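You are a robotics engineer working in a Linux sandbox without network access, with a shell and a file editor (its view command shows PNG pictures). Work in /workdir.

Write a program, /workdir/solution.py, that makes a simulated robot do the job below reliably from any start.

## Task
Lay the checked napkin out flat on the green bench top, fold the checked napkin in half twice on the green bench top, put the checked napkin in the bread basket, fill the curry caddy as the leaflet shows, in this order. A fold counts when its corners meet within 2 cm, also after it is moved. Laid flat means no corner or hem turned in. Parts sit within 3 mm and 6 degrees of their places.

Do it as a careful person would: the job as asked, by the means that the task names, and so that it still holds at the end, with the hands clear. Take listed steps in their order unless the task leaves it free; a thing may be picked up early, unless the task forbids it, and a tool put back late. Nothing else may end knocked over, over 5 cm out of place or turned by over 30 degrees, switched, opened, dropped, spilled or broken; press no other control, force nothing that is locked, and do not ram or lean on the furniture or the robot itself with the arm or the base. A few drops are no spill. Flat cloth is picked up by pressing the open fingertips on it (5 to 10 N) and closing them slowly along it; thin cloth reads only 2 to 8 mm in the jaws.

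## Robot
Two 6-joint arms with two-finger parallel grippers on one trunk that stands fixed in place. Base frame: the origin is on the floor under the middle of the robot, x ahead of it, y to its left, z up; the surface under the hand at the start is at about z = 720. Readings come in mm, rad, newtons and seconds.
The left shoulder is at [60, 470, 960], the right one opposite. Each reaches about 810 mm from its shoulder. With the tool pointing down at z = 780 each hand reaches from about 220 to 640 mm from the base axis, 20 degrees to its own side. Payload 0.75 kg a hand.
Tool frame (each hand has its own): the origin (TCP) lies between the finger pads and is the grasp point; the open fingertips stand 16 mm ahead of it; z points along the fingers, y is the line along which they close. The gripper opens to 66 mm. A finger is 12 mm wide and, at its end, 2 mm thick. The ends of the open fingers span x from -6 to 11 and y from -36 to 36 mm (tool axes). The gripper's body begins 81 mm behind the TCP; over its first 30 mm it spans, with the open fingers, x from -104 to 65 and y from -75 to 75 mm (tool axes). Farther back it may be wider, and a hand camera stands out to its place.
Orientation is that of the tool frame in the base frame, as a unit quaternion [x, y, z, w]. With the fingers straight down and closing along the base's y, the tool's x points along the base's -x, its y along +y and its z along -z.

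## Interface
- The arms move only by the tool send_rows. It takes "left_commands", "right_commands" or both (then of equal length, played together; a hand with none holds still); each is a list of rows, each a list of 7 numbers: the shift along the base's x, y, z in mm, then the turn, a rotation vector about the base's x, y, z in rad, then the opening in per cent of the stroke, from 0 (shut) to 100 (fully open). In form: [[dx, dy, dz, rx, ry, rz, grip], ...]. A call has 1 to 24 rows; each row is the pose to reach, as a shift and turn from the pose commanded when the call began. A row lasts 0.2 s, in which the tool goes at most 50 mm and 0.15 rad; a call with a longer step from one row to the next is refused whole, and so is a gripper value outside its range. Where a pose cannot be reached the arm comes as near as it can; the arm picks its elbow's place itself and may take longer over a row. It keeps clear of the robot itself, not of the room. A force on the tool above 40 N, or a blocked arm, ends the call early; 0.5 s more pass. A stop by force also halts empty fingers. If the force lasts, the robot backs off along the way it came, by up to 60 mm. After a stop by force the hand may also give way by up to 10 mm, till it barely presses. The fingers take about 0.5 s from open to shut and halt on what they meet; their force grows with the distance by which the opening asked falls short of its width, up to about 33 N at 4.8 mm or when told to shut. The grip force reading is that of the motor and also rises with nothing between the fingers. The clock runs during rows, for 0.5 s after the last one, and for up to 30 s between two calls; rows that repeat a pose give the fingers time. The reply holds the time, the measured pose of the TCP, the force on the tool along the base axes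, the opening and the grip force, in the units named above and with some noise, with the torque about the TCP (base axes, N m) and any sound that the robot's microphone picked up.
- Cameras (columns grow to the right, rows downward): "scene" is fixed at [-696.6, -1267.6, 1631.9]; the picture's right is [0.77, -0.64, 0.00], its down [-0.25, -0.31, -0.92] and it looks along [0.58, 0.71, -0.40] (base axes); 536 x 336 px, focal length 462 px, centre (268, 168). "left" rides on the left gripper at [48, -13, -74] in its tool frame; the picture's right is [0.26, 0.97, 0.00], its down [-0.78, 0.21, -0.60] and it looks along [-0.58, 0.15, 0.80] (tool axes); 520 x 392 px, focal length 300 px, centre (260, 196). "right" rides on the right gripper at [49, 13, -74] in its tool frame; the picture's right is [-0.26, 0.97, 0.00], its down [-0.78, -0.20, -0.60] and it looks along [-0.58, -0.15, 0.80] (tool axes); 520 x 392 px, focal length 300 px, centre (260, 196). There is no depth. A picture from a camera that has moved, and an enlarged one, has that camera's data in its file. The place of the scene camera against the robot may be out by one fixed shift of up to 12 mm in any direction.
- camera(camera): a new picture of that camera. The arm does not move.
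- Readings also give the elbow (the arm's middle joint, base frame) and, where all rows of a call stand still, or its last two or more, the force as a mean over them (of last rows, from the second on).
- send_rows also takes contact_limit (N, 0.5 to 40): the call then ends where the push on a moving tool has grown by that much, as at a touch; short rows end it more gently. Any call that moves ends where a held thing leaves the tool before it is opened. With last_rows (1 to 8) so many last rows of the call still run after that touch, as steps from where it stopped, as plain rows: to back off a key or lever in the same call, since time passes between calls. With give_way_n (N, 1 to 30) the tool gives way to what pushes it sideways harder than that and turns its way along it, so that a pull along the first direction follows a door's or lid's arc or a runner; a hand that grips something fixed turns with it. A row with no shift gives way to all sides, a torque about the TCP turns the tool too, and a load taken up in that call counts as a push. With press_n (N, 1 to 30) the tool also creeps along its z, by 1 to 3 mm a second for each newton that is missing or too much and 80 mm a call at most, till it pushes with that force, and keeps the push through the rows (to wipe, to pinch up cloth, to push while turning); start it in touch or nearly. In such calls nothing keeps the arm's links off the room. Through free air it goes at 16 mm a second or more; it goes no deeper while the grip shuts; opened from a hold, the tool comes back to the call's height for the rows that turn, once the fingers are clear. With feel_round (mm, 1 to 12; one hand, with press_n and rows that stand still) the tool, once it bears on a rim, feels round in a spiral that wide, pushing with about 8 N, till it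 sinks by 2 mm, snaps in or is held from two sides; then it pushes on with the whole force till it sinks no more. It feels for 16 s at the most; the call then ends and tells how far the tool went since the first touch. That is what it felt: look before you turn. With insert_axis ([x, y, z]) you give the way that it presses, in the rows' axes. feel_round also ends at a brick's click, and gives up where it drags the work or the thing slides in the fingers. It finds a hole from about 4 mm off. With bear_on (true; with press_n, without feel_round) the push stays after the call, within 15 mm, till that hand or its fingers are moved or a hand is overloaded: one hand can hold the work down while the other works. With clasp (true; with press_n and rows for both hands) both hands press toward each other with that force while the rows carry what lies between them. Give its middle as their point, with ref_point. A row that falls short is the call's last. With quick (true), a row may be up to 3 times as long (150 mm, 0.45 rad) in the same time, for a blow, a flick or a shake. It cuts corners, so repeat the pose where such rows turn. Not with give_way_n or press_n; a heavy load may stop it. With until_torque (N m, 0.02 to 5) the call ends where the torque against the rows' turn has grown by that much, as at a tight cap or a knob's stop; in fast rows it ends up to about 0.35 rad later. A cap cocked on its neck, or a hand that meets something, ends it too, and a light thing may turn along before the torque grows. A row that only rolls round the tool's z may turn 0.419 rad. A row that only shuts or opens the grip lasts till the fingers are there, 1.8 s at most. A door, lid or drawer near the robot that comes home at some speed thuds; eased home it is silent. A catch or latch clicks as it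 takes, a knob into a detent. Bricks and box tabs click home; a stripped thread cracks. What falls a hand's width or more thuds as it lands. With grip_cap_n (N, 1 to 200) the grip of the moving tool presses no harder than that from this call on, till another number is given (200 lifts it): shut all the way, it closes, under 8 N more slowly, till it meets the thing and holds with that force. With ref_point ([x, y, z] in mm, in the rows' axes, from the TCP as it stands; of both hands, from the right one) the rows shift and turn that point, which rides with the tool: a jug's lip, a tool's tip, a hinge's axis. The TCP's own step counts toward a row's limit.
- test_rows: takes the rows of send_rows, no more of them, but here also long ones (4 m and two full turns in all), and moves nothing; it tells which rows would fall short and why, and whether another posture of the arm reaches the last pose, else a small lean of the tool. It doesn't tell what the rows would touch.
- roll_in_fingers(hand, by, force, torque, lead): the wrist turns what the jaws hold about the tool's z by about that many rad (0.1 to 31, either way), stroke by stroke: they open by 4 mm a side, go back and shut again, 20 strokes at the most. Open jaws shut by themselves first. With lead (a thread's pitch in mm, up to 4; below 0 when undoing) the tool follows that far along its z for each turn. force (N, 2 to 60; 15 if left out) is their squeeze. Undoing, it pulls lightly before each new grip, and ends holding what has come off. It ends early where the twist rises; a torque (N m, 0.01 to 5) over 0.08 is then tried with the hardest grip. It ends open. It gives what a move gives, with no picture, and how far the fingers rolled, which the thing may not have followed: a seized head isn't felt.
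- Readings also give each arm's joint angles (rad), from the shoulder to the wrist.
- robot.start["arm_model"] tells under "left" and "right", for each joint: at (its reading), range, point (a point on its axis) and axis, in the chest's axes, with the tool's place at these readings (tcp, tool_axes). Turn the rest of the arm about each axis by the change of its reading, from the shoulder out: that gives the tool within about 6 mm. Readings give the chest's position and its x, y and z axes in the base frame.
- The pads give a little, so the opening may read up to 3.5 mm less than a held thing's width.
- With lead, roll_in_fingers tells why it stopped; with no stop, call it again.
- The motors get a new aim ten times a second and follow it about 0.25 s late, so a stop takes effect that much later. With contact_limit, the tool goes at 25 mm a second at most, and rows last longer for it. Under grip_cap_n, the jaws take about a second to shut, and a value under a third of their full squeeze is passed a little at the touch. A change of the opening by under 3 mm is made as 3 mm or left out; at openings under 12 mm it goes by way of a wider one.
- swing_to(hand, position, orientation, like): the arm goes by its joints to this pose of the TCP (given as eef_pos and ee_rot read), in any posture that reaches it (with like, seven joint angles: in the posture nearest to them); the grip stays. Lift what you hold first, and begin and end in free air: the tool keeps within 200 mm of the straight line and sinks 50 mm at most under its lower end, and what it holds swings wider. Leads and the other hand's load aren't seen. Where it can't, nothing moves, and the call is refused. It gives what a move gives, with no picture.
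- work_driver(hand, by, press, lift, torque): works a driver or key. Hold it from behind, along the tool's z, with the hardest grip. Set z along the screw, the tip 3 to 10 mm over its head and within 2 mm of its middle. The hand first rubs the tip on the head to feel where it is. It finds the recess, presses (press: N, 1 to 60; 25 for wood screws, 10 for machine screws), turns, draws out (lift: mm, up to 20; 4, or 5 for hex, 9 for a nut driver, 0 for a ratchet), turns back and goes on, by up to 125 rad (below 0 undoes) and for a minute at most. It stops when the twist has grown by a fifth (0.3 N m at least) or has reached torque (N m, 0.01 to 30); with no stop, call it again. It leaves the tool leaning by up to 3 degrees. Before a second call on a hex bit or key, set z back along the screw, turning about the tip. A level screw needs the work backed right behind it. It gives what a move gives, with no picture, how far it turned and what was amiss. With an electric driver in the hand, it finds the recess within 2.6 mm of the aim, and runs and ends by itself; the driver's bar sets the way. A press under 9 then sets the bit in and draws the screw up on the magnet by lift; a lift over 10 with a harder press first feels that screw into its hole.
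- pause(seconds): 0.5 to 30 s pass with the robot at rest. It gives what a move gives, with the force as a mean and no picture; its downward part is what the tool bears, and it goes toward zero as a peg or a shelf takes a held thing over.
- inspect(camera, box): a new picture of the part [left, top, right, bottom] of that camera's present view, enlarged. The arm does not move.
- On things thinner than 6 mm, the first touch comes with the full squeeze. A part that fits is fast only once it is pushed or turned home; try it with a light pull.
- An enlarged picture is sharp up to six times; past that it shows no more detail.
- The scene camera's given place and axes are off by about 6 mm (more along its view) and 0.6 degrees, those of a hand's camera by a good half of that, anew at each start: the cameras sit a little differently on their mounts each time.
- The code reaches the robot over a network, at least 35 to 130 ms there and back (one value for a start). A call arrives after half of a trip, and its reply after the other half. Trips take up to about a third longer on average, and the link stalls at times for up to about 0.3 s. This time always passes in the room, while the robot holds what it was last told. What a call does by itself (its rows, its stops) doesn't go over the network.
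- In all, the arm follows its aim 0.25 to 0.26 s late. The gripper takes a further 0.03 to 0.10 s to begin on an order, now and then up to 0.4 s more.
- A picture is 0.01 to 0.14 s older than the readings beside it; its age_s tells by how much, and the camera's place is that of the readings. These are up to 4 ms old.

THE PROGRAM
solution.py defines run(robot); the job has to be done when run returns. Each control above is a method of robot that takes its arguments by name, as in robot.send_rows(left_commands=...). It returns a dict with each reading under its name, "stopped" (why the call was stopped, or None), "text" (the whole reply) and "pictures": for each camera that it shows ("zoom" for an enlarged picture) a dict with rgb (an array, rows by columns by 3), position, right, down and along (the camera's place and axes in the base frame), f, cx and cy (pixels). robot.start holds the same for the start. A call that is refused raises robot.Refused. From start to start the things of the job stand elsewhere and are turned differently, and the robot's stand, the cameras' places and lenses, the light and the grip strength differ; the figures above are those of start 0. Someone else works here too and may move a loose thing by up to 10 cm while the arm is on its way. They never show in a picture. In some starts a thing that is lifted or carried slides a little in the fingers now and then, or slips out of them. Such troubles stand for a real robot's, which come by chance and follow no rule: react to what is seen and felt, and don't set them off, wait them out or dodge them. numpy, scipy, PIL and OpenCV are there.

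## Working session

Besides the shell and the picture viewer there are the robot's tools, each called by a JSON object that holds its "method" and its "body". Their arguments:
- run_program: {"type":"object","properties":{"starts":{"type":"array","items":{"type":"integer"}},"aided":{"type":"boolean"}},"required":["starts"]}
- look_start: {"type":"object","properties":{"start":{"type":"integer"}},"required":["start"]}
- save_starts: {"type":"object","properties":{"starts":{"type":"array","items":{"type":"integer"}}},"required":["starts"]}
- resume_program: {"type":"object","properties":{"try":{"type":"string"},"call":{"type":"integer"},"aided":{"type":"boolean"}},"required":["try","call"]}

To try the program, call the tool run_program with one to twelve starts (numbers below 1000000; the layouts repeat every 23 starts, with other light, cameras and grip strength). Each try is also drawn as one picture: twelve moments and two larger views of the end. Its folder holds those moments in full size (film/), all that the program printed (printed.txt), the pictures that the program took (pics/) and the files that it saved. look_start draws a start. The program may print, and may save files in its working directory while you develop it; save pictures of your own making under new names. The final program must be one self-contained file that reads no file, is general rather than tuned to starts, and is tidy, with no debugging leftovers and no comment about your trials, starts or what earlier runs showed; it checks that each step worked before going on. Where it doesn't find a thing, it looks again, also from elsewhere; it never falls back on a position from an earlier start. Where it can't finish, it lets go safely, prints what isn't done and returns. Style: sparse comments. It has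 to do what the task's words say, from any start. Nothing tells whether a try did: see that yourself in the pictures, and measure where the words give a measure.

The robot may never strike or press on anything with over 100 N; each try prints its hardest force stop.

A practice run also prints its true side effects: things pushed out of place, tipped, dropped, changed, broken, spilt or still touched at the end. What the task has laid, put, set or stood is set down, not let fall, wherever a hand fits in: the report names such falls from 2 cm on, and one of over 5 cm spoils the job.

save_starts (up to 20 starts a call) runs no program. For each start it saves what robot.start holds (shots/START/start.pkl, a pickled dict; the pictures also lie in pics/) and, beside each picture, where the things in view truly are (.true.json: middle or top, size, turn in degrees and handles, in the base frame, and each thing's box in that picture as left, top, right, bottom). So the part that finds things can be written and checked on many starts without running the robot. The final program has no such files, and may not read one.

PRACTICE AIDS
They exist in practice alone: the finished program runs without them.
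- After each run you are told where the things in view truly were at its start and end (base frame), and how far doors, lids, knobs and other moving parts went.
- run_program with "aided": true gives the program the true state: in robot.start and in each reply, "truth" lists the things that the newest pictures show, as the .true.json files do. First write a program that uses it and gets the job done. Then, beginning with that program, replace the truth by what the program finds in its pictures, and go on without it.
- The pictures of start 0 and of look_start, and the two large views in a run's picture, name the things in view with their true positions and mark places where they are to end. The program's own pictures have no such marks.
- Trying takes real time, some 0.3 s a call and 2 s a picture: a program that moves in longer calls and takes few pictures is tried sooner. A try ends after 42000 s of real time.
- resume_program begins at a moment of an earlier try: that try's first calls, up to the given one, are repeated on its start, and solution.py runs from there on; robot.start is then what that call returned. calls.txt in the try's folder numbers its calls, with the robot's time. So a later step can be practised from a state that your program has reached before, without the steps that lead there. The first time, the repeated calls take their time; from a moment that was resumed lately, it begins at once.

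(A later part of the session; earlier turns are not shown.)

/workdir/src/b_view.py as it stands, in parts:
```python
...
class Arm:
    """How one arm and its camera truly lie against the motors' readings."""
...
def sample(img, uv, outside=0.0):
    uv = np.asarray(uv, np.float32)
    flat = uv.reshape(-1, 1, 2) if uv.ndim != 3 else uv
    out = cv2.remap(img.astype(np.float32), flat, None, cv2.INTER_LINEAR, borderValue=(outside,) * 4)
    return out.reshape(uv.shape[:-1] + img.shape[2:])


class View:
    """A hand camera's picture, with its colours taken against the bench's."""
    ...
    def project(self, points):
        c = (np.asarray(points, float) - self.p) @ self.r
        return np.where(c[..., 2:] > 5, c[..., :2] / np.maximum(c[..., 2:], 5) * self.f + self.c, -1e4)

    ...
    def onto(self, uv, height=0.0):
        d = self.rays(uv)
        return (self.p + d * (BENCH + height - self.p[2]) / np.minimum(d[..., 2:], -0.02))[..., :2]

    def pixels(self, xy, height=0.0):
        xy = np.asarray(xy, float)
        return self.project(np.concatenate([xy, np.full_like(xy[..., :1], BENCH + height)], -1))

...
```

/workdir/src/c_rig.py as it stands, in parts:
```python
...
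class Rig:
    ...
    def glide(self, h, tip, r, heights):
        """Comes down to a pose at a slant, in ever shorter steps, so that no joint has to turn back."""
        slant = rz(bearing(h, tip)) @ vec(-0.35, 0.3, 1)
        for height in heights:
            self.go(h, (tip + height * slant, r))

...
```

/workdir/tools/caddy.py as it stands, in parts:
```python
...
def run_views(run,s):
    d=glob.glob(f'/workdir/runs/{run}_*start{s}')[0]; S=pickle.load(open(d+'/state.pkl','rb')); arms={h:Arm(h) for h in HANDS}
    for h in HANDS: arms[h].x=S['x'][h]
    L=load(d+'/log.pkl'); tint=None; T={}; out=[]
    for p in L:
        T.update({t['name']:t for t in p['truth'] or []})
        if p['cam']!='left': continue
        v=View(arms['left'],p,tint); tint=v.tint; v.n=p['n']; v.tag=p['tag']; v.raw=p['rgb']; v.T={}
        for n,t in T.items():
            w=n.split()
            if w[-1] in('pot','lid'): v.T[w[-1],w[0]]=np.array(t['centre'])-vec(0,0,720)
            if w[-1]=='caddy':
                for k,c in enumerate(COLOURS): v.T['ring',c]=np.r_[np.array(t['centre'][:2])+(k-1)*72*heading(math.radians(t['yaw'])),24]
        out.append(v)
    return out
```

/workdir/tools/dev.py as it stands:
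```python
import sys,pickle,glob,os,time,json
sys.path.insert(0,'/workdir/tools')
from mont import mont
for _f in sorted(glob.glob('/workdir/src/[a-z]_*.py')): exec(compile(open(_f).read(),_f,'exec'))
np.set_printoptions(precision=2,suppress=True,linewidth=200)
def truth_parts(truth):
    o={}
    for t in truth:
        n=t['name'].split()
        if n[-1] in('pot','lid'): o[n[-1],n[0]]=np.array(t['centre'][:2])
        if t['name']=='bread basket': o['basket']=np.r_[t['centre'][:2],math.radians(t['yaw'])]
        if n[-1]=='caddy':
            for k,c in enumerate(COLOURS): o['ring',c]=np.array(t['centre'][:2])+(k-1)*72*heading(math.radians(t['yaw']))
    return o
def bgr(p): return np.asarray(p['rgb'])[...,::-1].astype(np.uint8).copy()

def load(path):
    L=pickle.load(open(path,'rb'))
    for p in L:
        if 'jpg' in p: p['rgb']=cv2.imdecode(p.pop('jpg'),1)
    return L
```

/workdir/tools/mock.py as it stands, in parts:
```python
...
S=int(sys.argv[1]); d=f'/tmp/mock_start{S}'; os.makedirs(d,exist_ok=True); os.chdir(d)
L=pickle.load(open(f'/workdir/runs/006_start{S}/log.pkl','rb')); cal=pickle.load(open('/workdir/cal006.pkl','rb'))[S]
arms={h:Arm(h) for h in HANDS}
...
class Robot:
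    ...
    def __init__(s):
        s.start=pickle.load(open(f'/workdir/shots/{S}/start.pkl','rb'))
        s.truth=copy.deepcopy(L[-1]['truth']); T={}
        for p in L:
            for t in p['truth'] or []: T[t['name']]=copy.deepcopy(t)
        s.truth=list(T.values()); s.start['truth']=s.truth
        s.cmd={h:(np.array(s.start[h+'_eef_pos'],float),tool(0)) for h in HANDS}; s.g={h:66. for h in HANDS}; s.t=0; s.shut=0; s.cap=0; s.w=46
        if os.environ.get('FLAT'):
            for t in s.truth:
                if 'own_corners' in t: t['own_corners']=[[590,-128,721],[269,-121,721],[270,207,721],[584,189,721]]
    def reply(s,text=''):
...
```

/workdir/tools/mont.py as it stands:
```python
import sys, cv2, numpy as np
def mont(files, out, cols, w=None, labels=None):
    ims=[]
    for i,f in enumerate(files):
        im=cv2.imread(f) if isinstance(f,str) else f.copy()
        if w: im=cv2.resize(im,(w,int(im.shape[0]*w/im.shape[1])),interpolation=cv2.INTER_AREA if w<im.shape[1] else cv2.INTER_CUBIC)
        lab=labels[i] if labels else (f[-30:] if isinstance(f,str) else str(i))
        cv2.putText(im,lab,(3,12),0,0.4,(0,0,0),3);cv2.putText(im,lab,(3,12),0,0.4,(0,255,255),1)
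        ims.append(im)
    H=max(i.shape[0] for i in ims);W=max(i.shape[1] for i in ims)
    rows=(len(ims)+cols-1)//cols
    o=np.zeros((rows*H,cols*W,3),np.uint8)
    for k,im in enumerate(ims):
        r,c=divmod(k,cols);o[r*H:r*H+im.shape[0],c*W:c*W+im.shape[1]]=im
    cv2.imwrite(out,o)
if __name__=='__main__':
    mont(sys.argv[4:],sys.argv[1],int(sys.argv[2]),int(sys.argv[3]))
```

View /workdir/view/a.png

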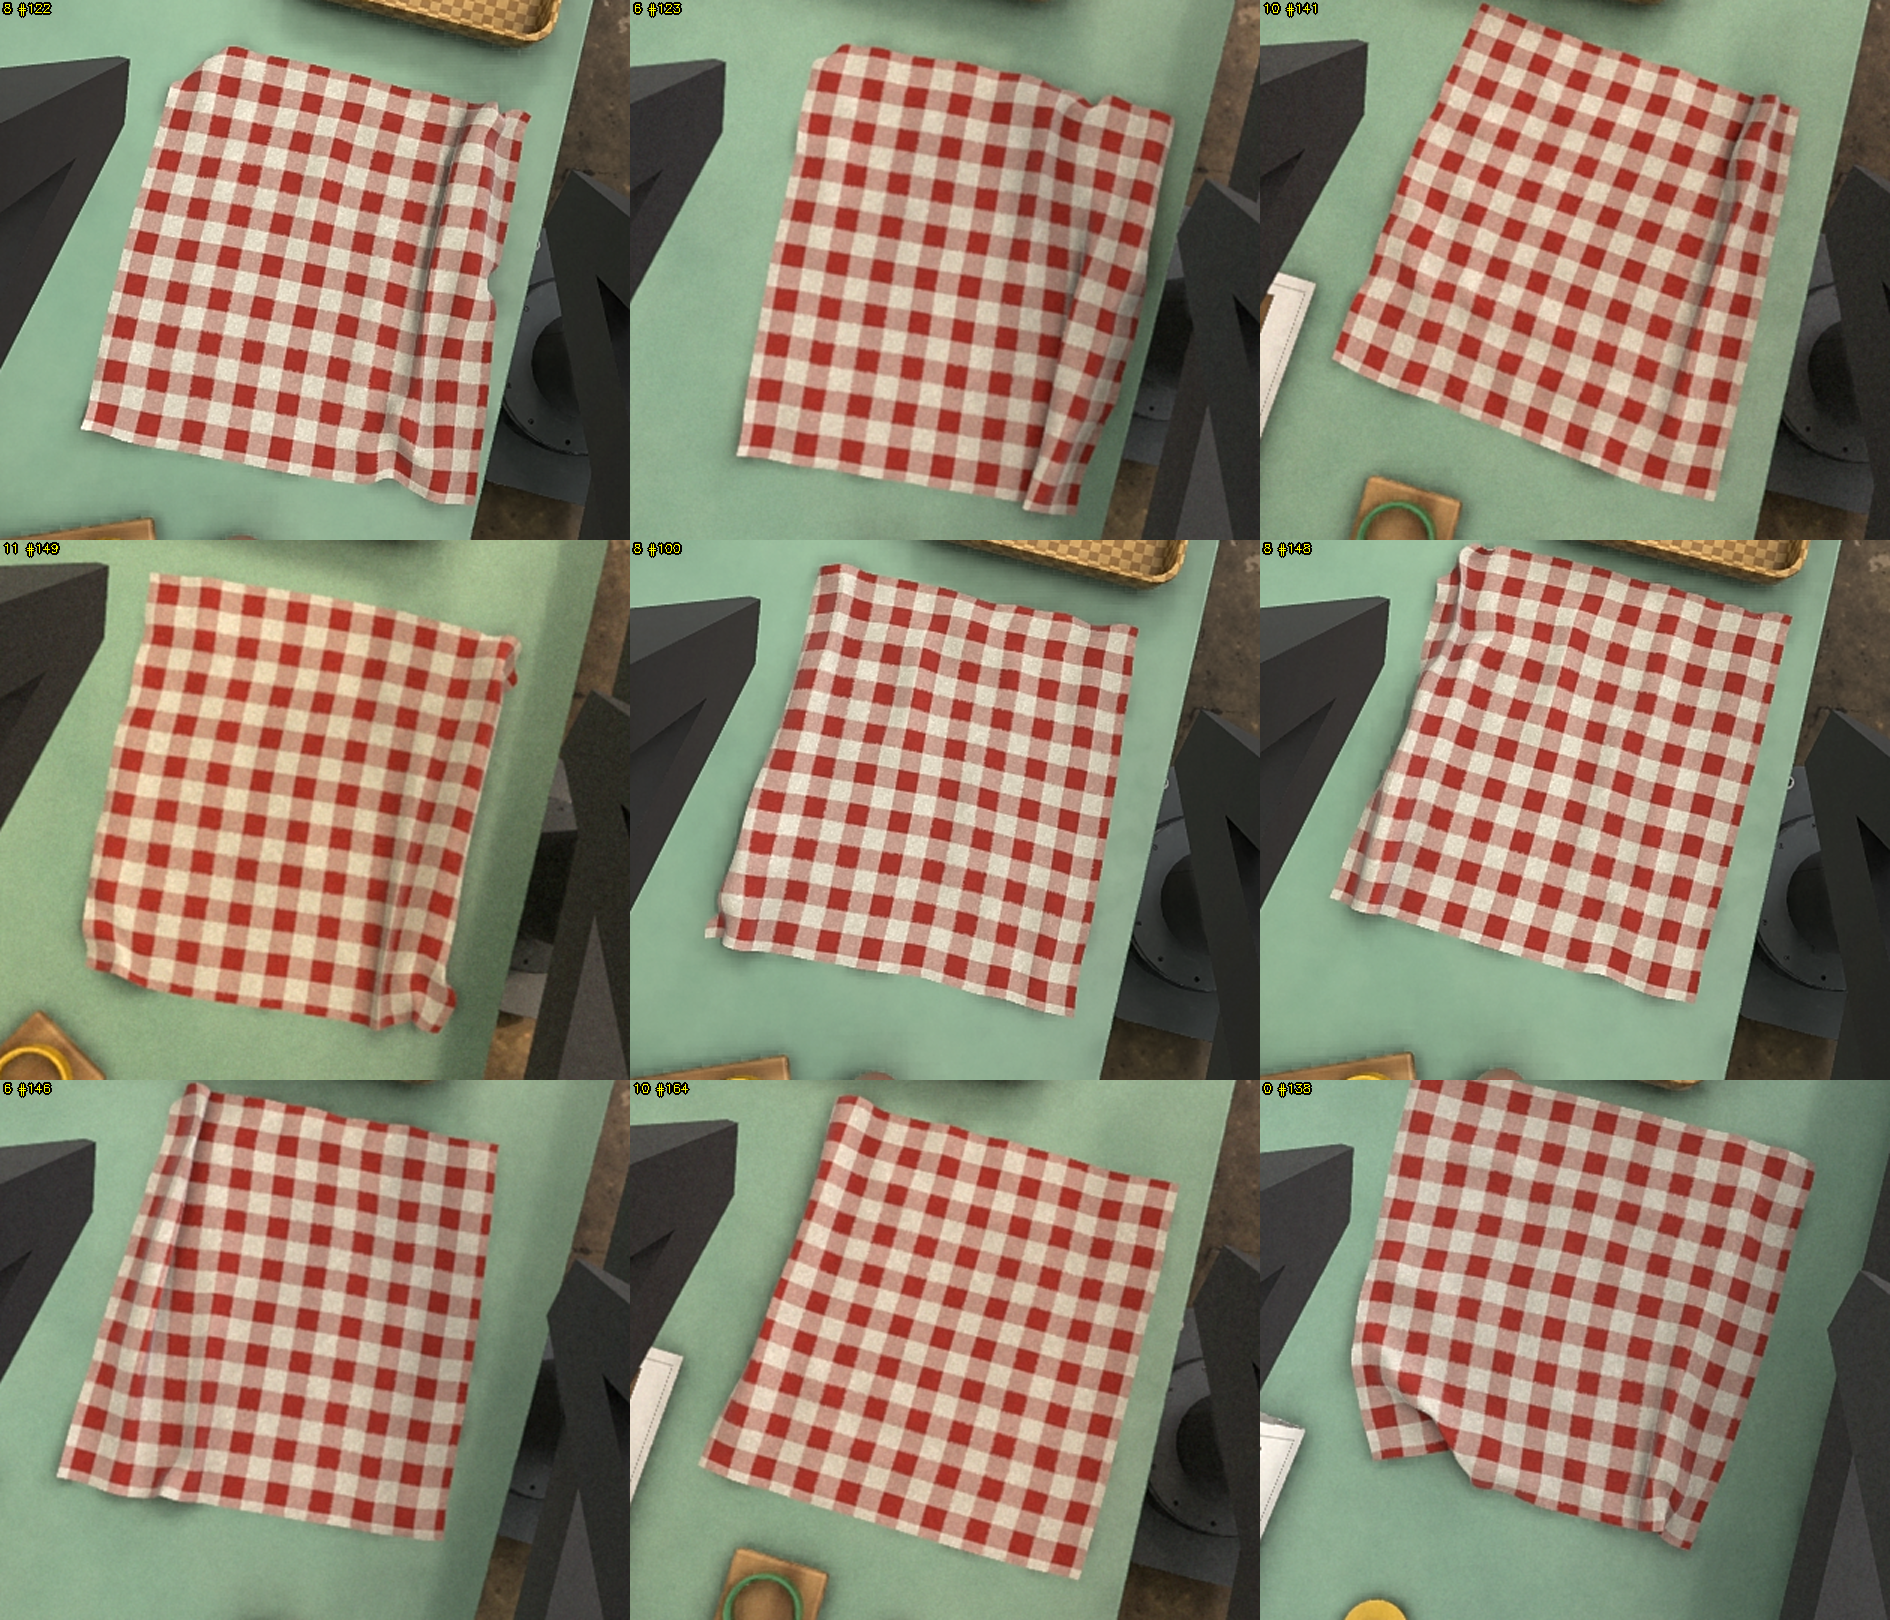

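```bash
cd /workdir && python3 - <<'E'
import sys,re; sys.path.insert(0,'tools')
from dev import *
ims=[];lab=[]
for s,a,b in ((8,101,121),(8,126,147),(10,142,163),(6,124,145)):
    for p in load(f'runs/019_start{s}/log.pkl'):
        if a<=p['n']<=b and p['tag'] in('up','hang'):
            im=bgr(p); ims.append(cv2.resize(np.clip(im*(110./im[...,1].mean()),0,255).astype(np.uint8),(520,392))); lab.append(f"{s} {p['cam']} {p['tag']} #{p['n']}")
mont(ims,'view/a.png',3,560,lab)
E
ls runs/019_start8/film; grep -n "" runs/019_start8/calls.txt | sed -n 100,126p | cut -c1-150
```

```text
00_0s.png
01_25s.png
02_42s.png
03_61s.png
04_84s.png
05_102s.png
06_115s.png
07_143s.png
08_172s.png
09_206s.png
10_242s.png
11_271s.png
100:100 151.1 s inspect
101:101 153.7 s send_rows
102:102 155.2 s send_rows
103:103 156.4 s send_rows
104:104 157.7 s send_rows
105:105 159.5 s send_rows
106:106 171.6 s send_rows
107:107 173.1 s send_rows
108:108 173.3 s camera
109:109 173.5 s camera
110:110 176.2 s send_rows
111:111 177.1 s send_rows
112:112 177.3 s inspect
113:113 179.8 s send_rows
114:114 183.9 s send_rows
115:115 185.6 s send_rows
116:116 187.0 s send_rows
117:117 188.7 s send_rows
118:118 189.9 s send_rows
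119:119 192.6 s send_rows
120:120 194.1 s send_rows
121:121 194.2 s camera
122:122 194.8 s inspect
123:123 196.2 s send_rows
124:124 196.4 s camera
125:125 196.8 s inspect
126:126 199.7 s send_rows
```

View /workdir/view/a.png

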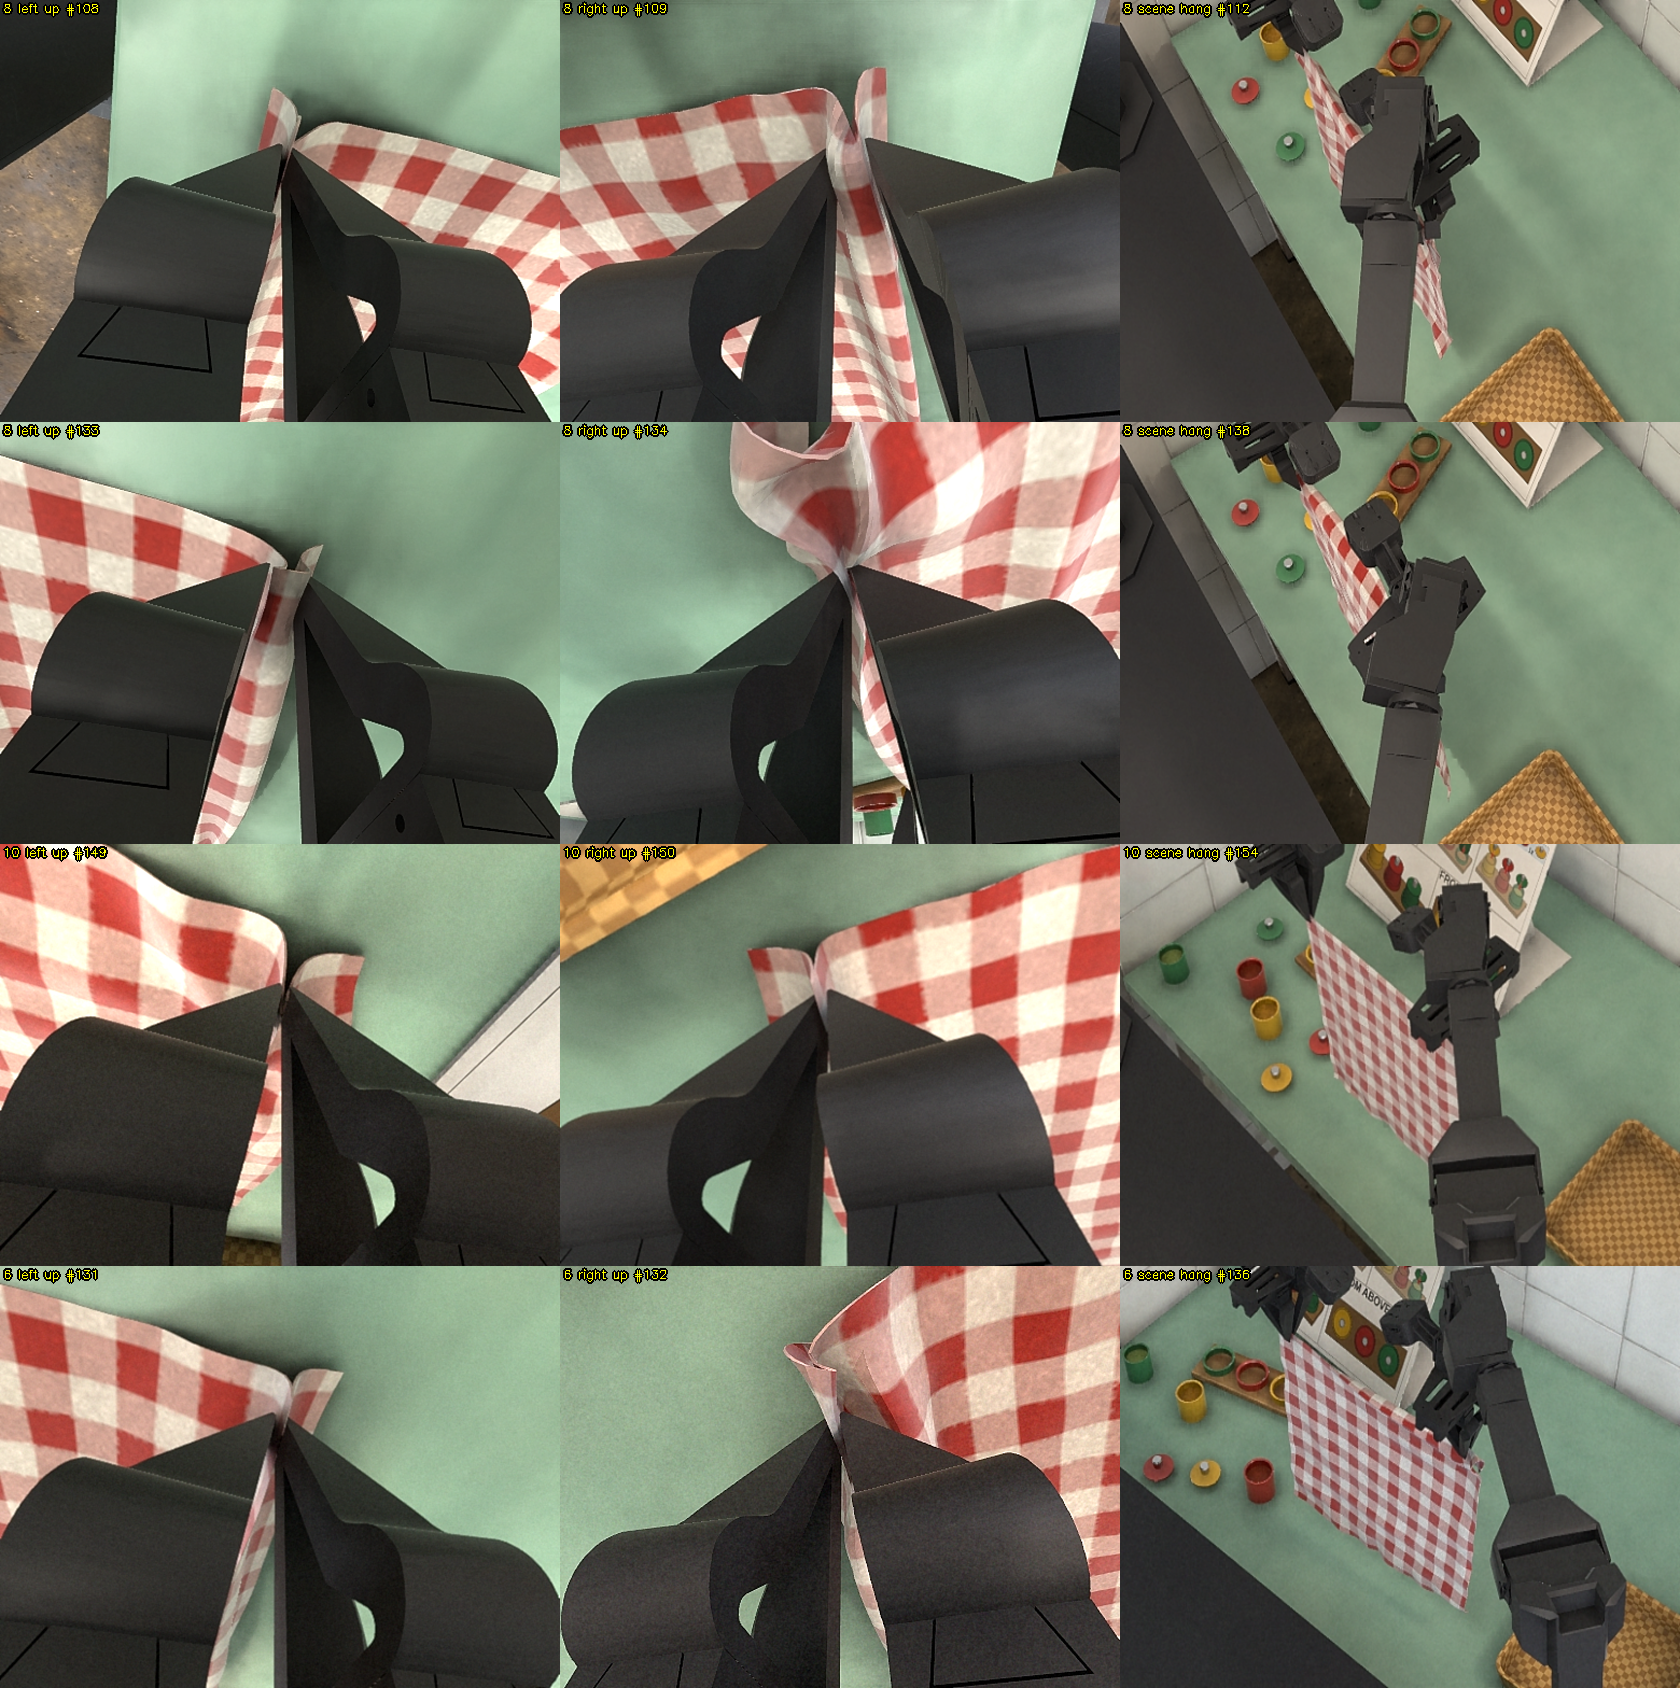

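```bash
cd /workdir && cat tools/dev.py | head -40; python3 - <<'E'
import sys,re; sys.path.insert(0,'tools')
from dev import *
ims=[];lab=[]
cal=pickle.load(open('cal006.pkl','rb'))
for s in range(12):
    d=f'runs/019_start{s}'; S=load(d+'/state.pkl'); arm=Arm('left'); arm.x=S['x']['left']
    L=[p for p in load(d+'/log.pkl') if p['cam']=='left']
    c=[p for p in L if p['tag'].endswith('look') and p['f']>310]
    p=c[0] if c else L[5]
    v=View(arm,p); T=[t for t in p['truth'] if 'own_corners' in t][0]; C=np.array(T['own_corners'],float); m=C.mean(0)[:2]
    g=np.dstack(np.meshgrid(np.arange(170,-170,-.75),np.arange(170,-170,-.75),indexing='ij'))+m
    im=sample(bgr(p),v.pixels(g,10)); im=np.clip(im*120/im[...,1].mean(),0,255).astype(np.uint8).copy()
    for i,q in enumerate(C):
        xy=v.onto(v.project(q),10); u=(170-(xy-m))/.75; cv2.circle(im,(int(u[1]),int(u[0])),5,(255,0,0),2); cv2.putText(im,f'{i}:{q[2]-720:.0f}',(int(u[1])+6,int(u[0])),0,.5,(255,0,0),1)
    ims.append(im); lab.append(str(s))
mont(ims,'view/a.png',4,454,lab)
E
```

```text
import sys,pickle,glob,os,time,json
sys.path.insert(0,'/workdir/tools')
from mont import mont
for _f in sorted(glob.glob('/workdir/src/[a-z]_*.py')): exec(compile(open(_f).read(),_f,'exec'))
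np.set_printoptions(precision=2,suppress=True,linewidth=200)
def truth_parts(truth):
    o={}
    for t in truth:
        n=t['name'].split()
        if n[-1] in('pot','lid'): o[n[-1],n[0]]=np.array(t['centre'][:2])
        if t['name']=='bread basket': o['basket']=np.r_[t['centre'][:2],math.radians(t['yaw'])]
        if n[-1]=='caddy':
            for k,c in enumerate(COLOURS): o['ring',c]=np.array(t['centre'][:2])+(k-1)*72*heading(math.radians(t['yaw']))
    return o
def bgr(p): return np.asarray(p['rgb'])[...,::-1].astype(np.uint8).copy()

def load(path):
    L=pickle.load(open(path,'rb'))
    for p in L:
        if 'jpg' in p: p['rgb']=cv2.imdecode(p.pop('jpg'),1)
    return L
```

View /workdir/view/a.png

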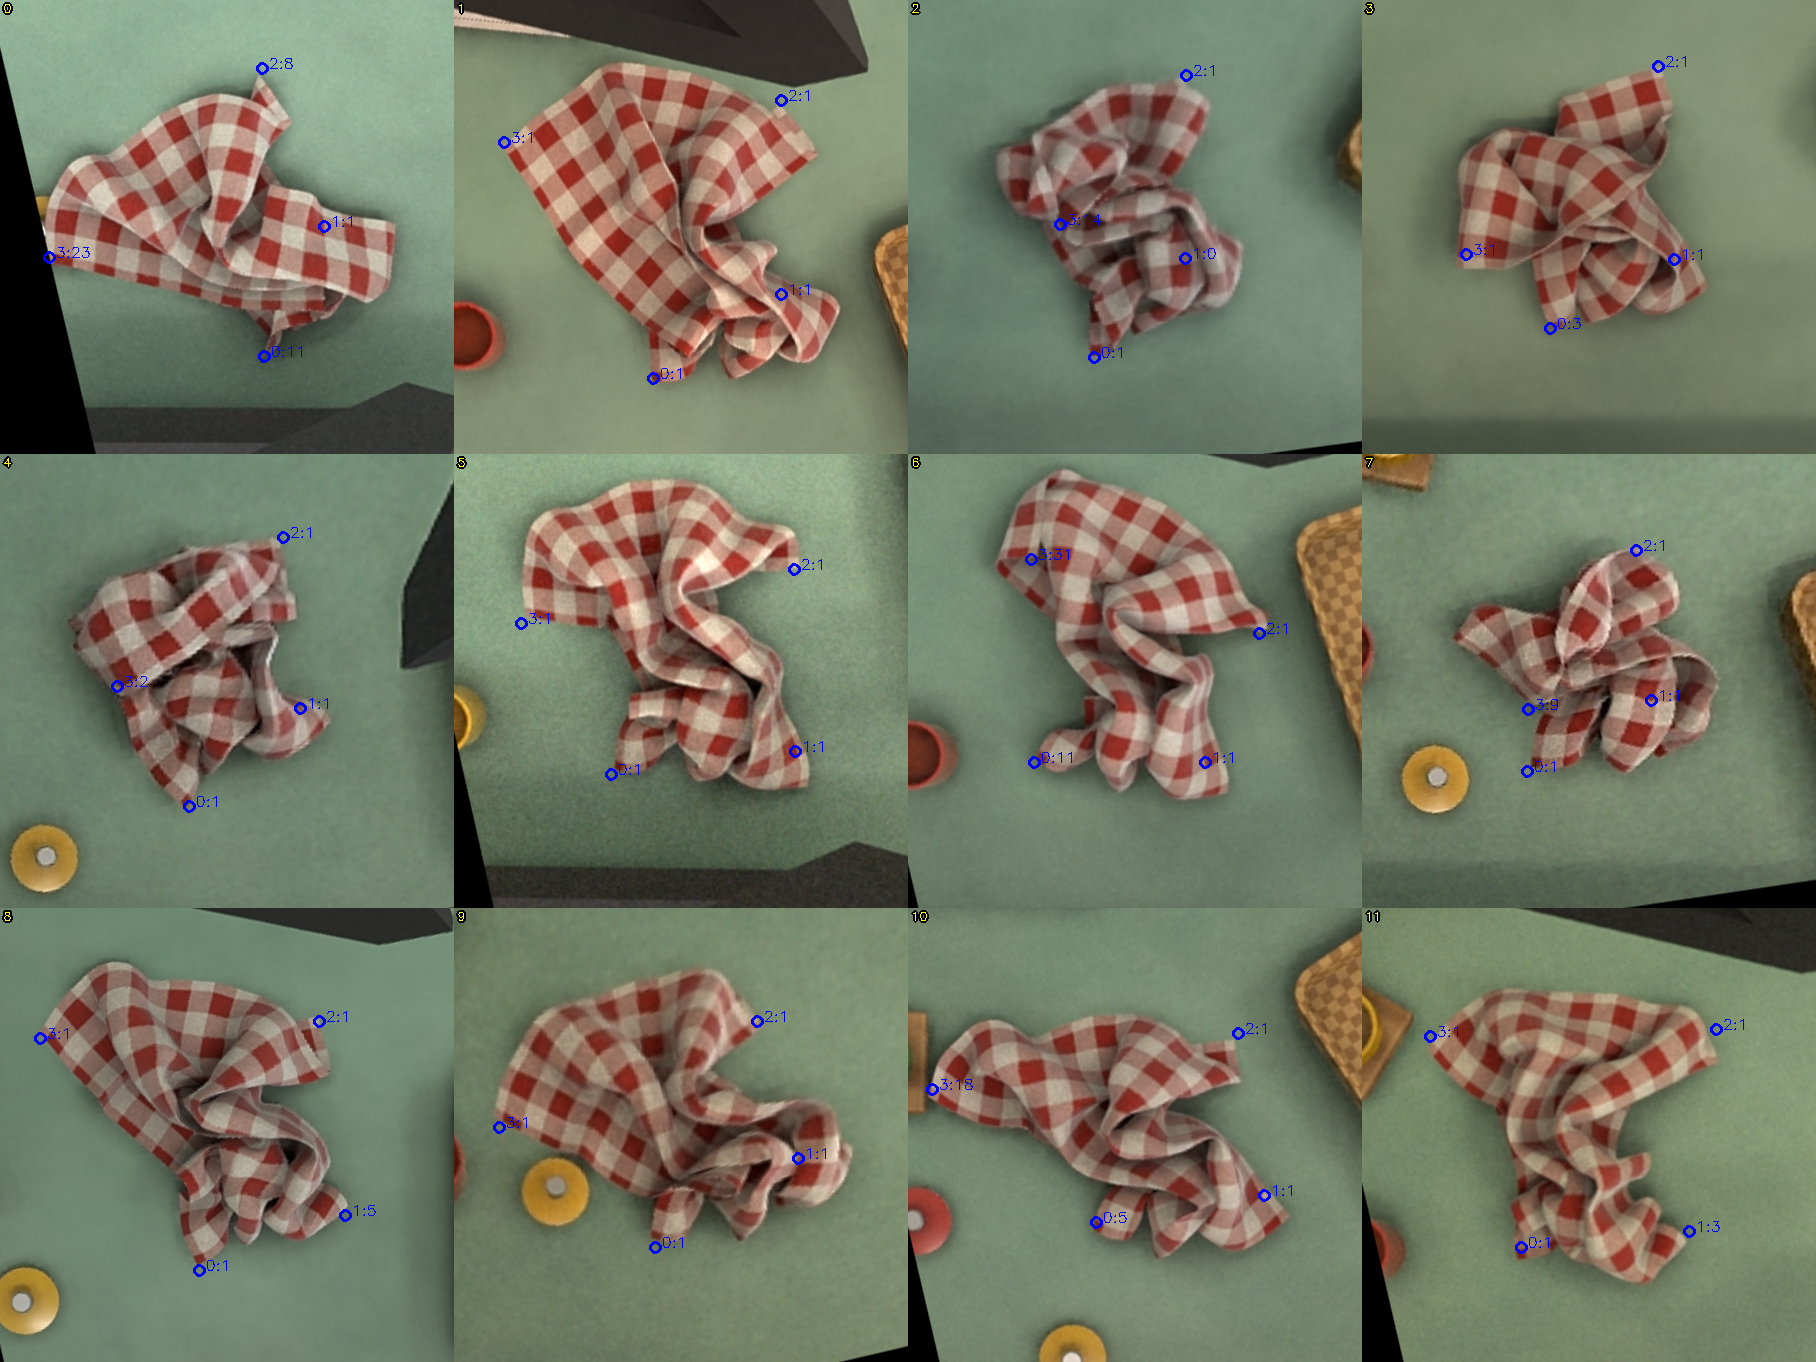

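```bash
cd /workdir
python3 - <<'E'
import sys; sys.path.insert(0,'tools')
from dev import *
import collections
for s in (0,8,10):
    T=pickle.load(open(f'runs/019_start{s}/times.pkl','rb')); d=collections.defaultdict(lambda:np.zeros(3))
    for n,name,tag,dt,real in T: d[tag,name]+=(1,dt,real)
    print(s,*[f'\n  {k} {v}' for k,v in sorted(d.items(),key=lambda a:-a[1][2])[:7]])
    print([round(t[3],1) for t in T if t[2].endswith('pinch') and t[3]>3.2])
E
for s in 2 4 7 9; do echo == $s; grep -E "TRUE hover|sits|park|search|!" runs/019_start$s/log.txt | sed -e 's/tip.*//' | cut -c1-130; done
```

```text
0 
  ('spread', 'send_rows') [ 23.    59.6  985.09] 
  ('spread.pinch', 'send_rows') [ 30.   74.5 741.8] 
  ('pull.pinch', 'send_rows') [  6.   19.8 296.8] 
  ('spread.stretch', 'send_rows') [  9.    12.5  196.73] 
  ('pinch.touch', 'send_rows') [  6.    10.4  148.69] 
  ('look', 'send_rows') [ 13.    32.6  139.12] 
  ('spread.touch', 'send_rows') [ 4.    5.5  85.59]
[12.0, 3.4, 3.8, 8.0, 3.2, 12.6, 3.6, 3.8, 4.4]
8 
  ('spread', 'send_rows') [ 25.    65.9  910.08] 
  ('spread.pinch', 'send_rows') [ 30.    80.6  827.83] 
  ('look', 'send_rows') [ 17.    40.5  187.73] 
  ('spread.stretch', 'send_rows') [  8.    11.8  166.58] 
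  ('pinch.touch', 'send_rows') [  5.    9.4 136.4] 
  ('spread.touch', 'send_rows') [ 5.   7.3 99.8] 
  ('slide', 'send_rows') [ 6.   12.   49.02]
[8.0, 3.4, 7.2, 12.1, 3.5, 3.7, 3.2, 5.3]
10 
  ('spread', 'send_rows') [ 21.    55.9  929.25] 
  ('spread.pinch', 'send_rows') [ 30.    81.8  846.47] 
  ('spread.stretch', 'send_rows') [  7.    10.6  176.48] 
  ('look', 'send_rows') [ 13.    34.2  142.35] 
  ('pinch.touch', 'send_rows') [  5.     9.2  134.44] 
  ('spread.touch', 'send_rows') [ 4.    5.7  97.18] 
  ('move_aside.pick', 'send_rows') [16.   20.4  71.85]
[3.4, 3.2, 11.8, 3.4, 7.7, 3.2, 7.4, 3.6, 7.2]
== 2
     TRUE hover ('pot', 'yellow') tool [-1.2  1.6] z 53.0 
   ! call 39 t=51.5 seat.set_down ['the left tool went since the first touch: [0.0, -1.3, -10.2]', 'stopped in row 2 (left hand): 
  sits #41-42 t=54 ((pot yellow) [442.  513.5 779. ]) -> True
   ! call 51 t=62.0 seat.pick ['stopped in row 4 (left hand): the held thing left the tool; the commanded pose is now the measured
   search #54-56 t=66 ((pot red)) -> None
     TRUE hover ('pot', 'red') tool [-1.2  1.9] z 53.0 
   ! call 74 t=91.0 seat.set_down ['the left tool went since the first touch: [-1.2, -2.0, -11.0]', 'stopped in row 2 (left hand):
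  sits #76-77 t=94 ((pot red) [514.8 511.8 777.8]) -> True
     TRUE hover ('pot', 'green') tool [-2.1  1.1] z 51.0 
   ! call 96 t=120.3 seat.set_down ['the left tool went since the first touch: [-1.6, -1.5, -3.2]', 'stopped in row 2 (left hand):
  sits #98-99 t=123 ((pot green) [587.1 510.4 776.1]) -> True
     TRUE hover ('lid', 'yellow') tool [1.  0.1] z 75.0 
  sits #118-119 t=140 ((lid yellow) [444.2 514.1 780.5]) -> True
     TRUE hover ('lid', 'red') tool [0.8 2.1] z 73.0 
  sits #138-139 t=160 ((lid red) [517.2 511.8 777.9]) -> True
   ! call 147 t=167.1 seat.pick ['stopped in row 4 (left hand): the held thing left the tool; the commanded pose is now the measur
   search #150-152 t=171 ((lid green)) -> None
     TRUE hover ('lid', 'green') tool [3.6 0.2] z 79.0 
  sits #171-172 t=190 ((lid green) [587.5 510.3 780.2]) -> False
  park #181-187 t=209 ((lid green) 0 [-2.2  0.   4.2]) -> True
   search #201-203 t=226 ((lid green)) -> None
     TRUE hover ('lid', 'green') tool [-0.1  1. ] z 76.0 
  sits #222-223 t=246 ((lid green) [587.  510.1 779.4]) -> False
  park #233-239 t=262 ((lid green) 0 [ 1.6 -0.   4.7]) -> True
     TRUE hover ('lid', 'green') tool [0.9 1.1] z 76.0 
  sits #262-263 t=286 ((lid green) [587.  509.8 779.3]) -> True
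== 4
     TRUE hover ('pot', 'yellow') tool [-0.3  1. ] z 51.0 
   ! call 39 t=48.1 seat.set_down ['the left tool went since the first touch: [-0.3, -0.4, -9.3]', 'stopped in row 2 (left hand): 
  sits #41-42 t=51 ((pot yellow) [570.1 327.1 776.7]) -> True
     TRUE hover ('pot', 'red') tool [-1.4 -0.3] z 55.0 
  sits #62-63 t=72 ((pot red) [542.9 393.  778.6]) -> True
     TRUE hover ('pot', 'green') tool [-2.1  0.1] z 52.0 
   ! call 81 t=101.0 seat.set_down ['the left tool went since the first touch: [-2.4, 0.3, -11.2]', 'stopped in row 2 (left hand):
  sits #83-84 t=104 ((pot green) [516.1 459.1 777.5]) -> True
     TRUE hover ('lid', 'yellow') tool [-0.3  1. ] z 74.0 
  sits #104-105 t=125 ((lid yellow) [571.4 326.2 779.2]) -> True
     TRUE hover ('lid', 'red') tool [-3.2  2.9] z 73.0 
  sits #124-125 t=146 ((lid red) [543.7 392.5 778.2]) -> False
  park #133-139 t=163 ((lid red) 0 [ 0.3 -0.   5.4]) -> True
     TRUE hover ('lid', 'red') tool [-3.   0.4] z 74.0 
  sits #163-164 t=189 ((lid red) [543.7 392.7 777.8]) -> True
     TRUE hover ('lid', 'green') tool [-1.7  1.4] z 76.0 
  sits #183-184 t=209 ((lid green) [516.9 458.3 780.6]) -> True
== 7
     TRUE hover ('pot', 'yellow') tool [-0.3 -0.5] z 55.0 
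  sits #40-41 t=43 ((pot yellow) [558.6 194.5 776.8]) -> False
  park #52-58 t=60 ((pot yellow) 0 [  0.8  -0.  -21.7]) -> True
     TRUE hover ('pot', 'yellow') tool [0.2 0.4] z 55.0 
  sits #82-83 t=85 ((pot yellow) [557.4 195.5 778.1]) -> True
     TRUE hover ('pot', 'red') tool [-4.4 -0.6] z 53.0 
   ! call 102 t=113.9 seat.set_down ['the left tool went since the first touch: [-3.7, 4.3, -6.0]', 'stopped in row 2 (left hand):
  sits #104-105 t=117 ((pot red) [574.3 265.7 778.6]) -> False
  park #113-119 t=132 ((pot red) 0 [ -0.3   0.  -25.1]) -> True
   ! call 132 t=145.2 seat.pick ['stopped in row 4 (left hand): the held thing left the tool; the commanded pose is now the measur
     TRUE hover ('pot', 'red') tool [-1.7  2.5] z 53.0 
   ! call 151 t=167.3 seat.set_down ['the left tool went since the first touch: [-2.8, 0.5, -10.6]', 'stopped in row 2 (left hand)
  sits #153-154 t=170 ((pot red) [572.  266.3 777.8]) -> True
     TRUE hover ('pot', 'green') tool [-1.5  0.8] z 51.0 
   ! call 173 t=195.5 seat.set_down ['the left tool went since the first touch: [-1.8, 0.7, -10.6]', 'stopped in row 2 (left hand)
  sits #175-176 t=198 ((pot green) [586.8 336.  774.8]) -> True
     TRUE hover ('lid', 'yellow') tool [-0.1  1.4] z 75.0 
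  sits #196-197 t=217 ((lid yellow) [557.2 194.8 778.7]) -> True
     TRUE hover ('lid', 'red') tool [ 0.7 -0.7] z 72.0 
  sits #216-217 t=238 ((lid red) [572.7 265.2 778.9]) -> True
   search #221-224 t=245 ((lid green)) -> None
     TRUE hover ('lid', 'green') tool [0.2 2.8] z 75.0 
  sits #243-244 t=264 ((lid green) [587.2 335.5 780.2]) -> False
  park #254-261 t=281 ((lid green) 0 [ 3.9 -0.  10.8]) -> True
     TRUE hover ('lid', 'green') tool [-0.8 -0.7] z 74.0 
  sits #285-286 t=305 ((lid green) [587.8 336.2 779.8]) -> True
== 9
     TRUE hover ('pot', 'yellow') tool [-0.9  1. ] z 53.0 
   ! call 41 t=49.6 seat.set_down ['the left tool went since the first touch: [-0.4, 0.2, -10.0]', 'stopped in row 2 (left hand): 
  sits #43-44 t=52 ((pot yellow) [489.  452.7 777.6]) -> True
     TRUE hover ('pot', 'red') tool [0.7 2.1] z 52.0 
  sits #63-64 t=71 ((pot red) [491.2 381.4 777.7]) -> True
     TRUE hover ('pot', 'green') tool [-0.8 -0.6] z 52.0 
   ! call 82 t=96.6 seat.set_down ['the left tool went since the first touch: [-1.4, 0.9, -10.3]', 'stopped in row 2 (left hand): 
  sits #84-85 t=100 ((pot green) [491.5 309.1 774.9]) -> True
     TRUE hover ('lid', 'yellow') tool [-2.2 -0.2] z 74.0 
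  sits #107-108 t=122 ((lid yellow) [492.9 451.5 778.8]) -> True
     TRUE hover ('lid', 'red') tool [-2.  -1.1] z 73.0 
  sits #129-130 t=143 ((lid red) [492.1 380.8 777.9]) -> False
  park #138-144 t=159 ((lid red) 0 [-1.   0.   4.9]) -> True
     TRUE hover ('lid', 'red') tool [ 0.8 -0.6] z 74.0 
  sits #166-167 t=181 ((lid red) [491.3 380.3 777.9]) -> True
     TRUE hover ('lid', 'green') tool [-1.7  1. ] z 74.0 
  sits #186-187 t=201 ((lid green) [492.4 308.  776.9]) -> True
```

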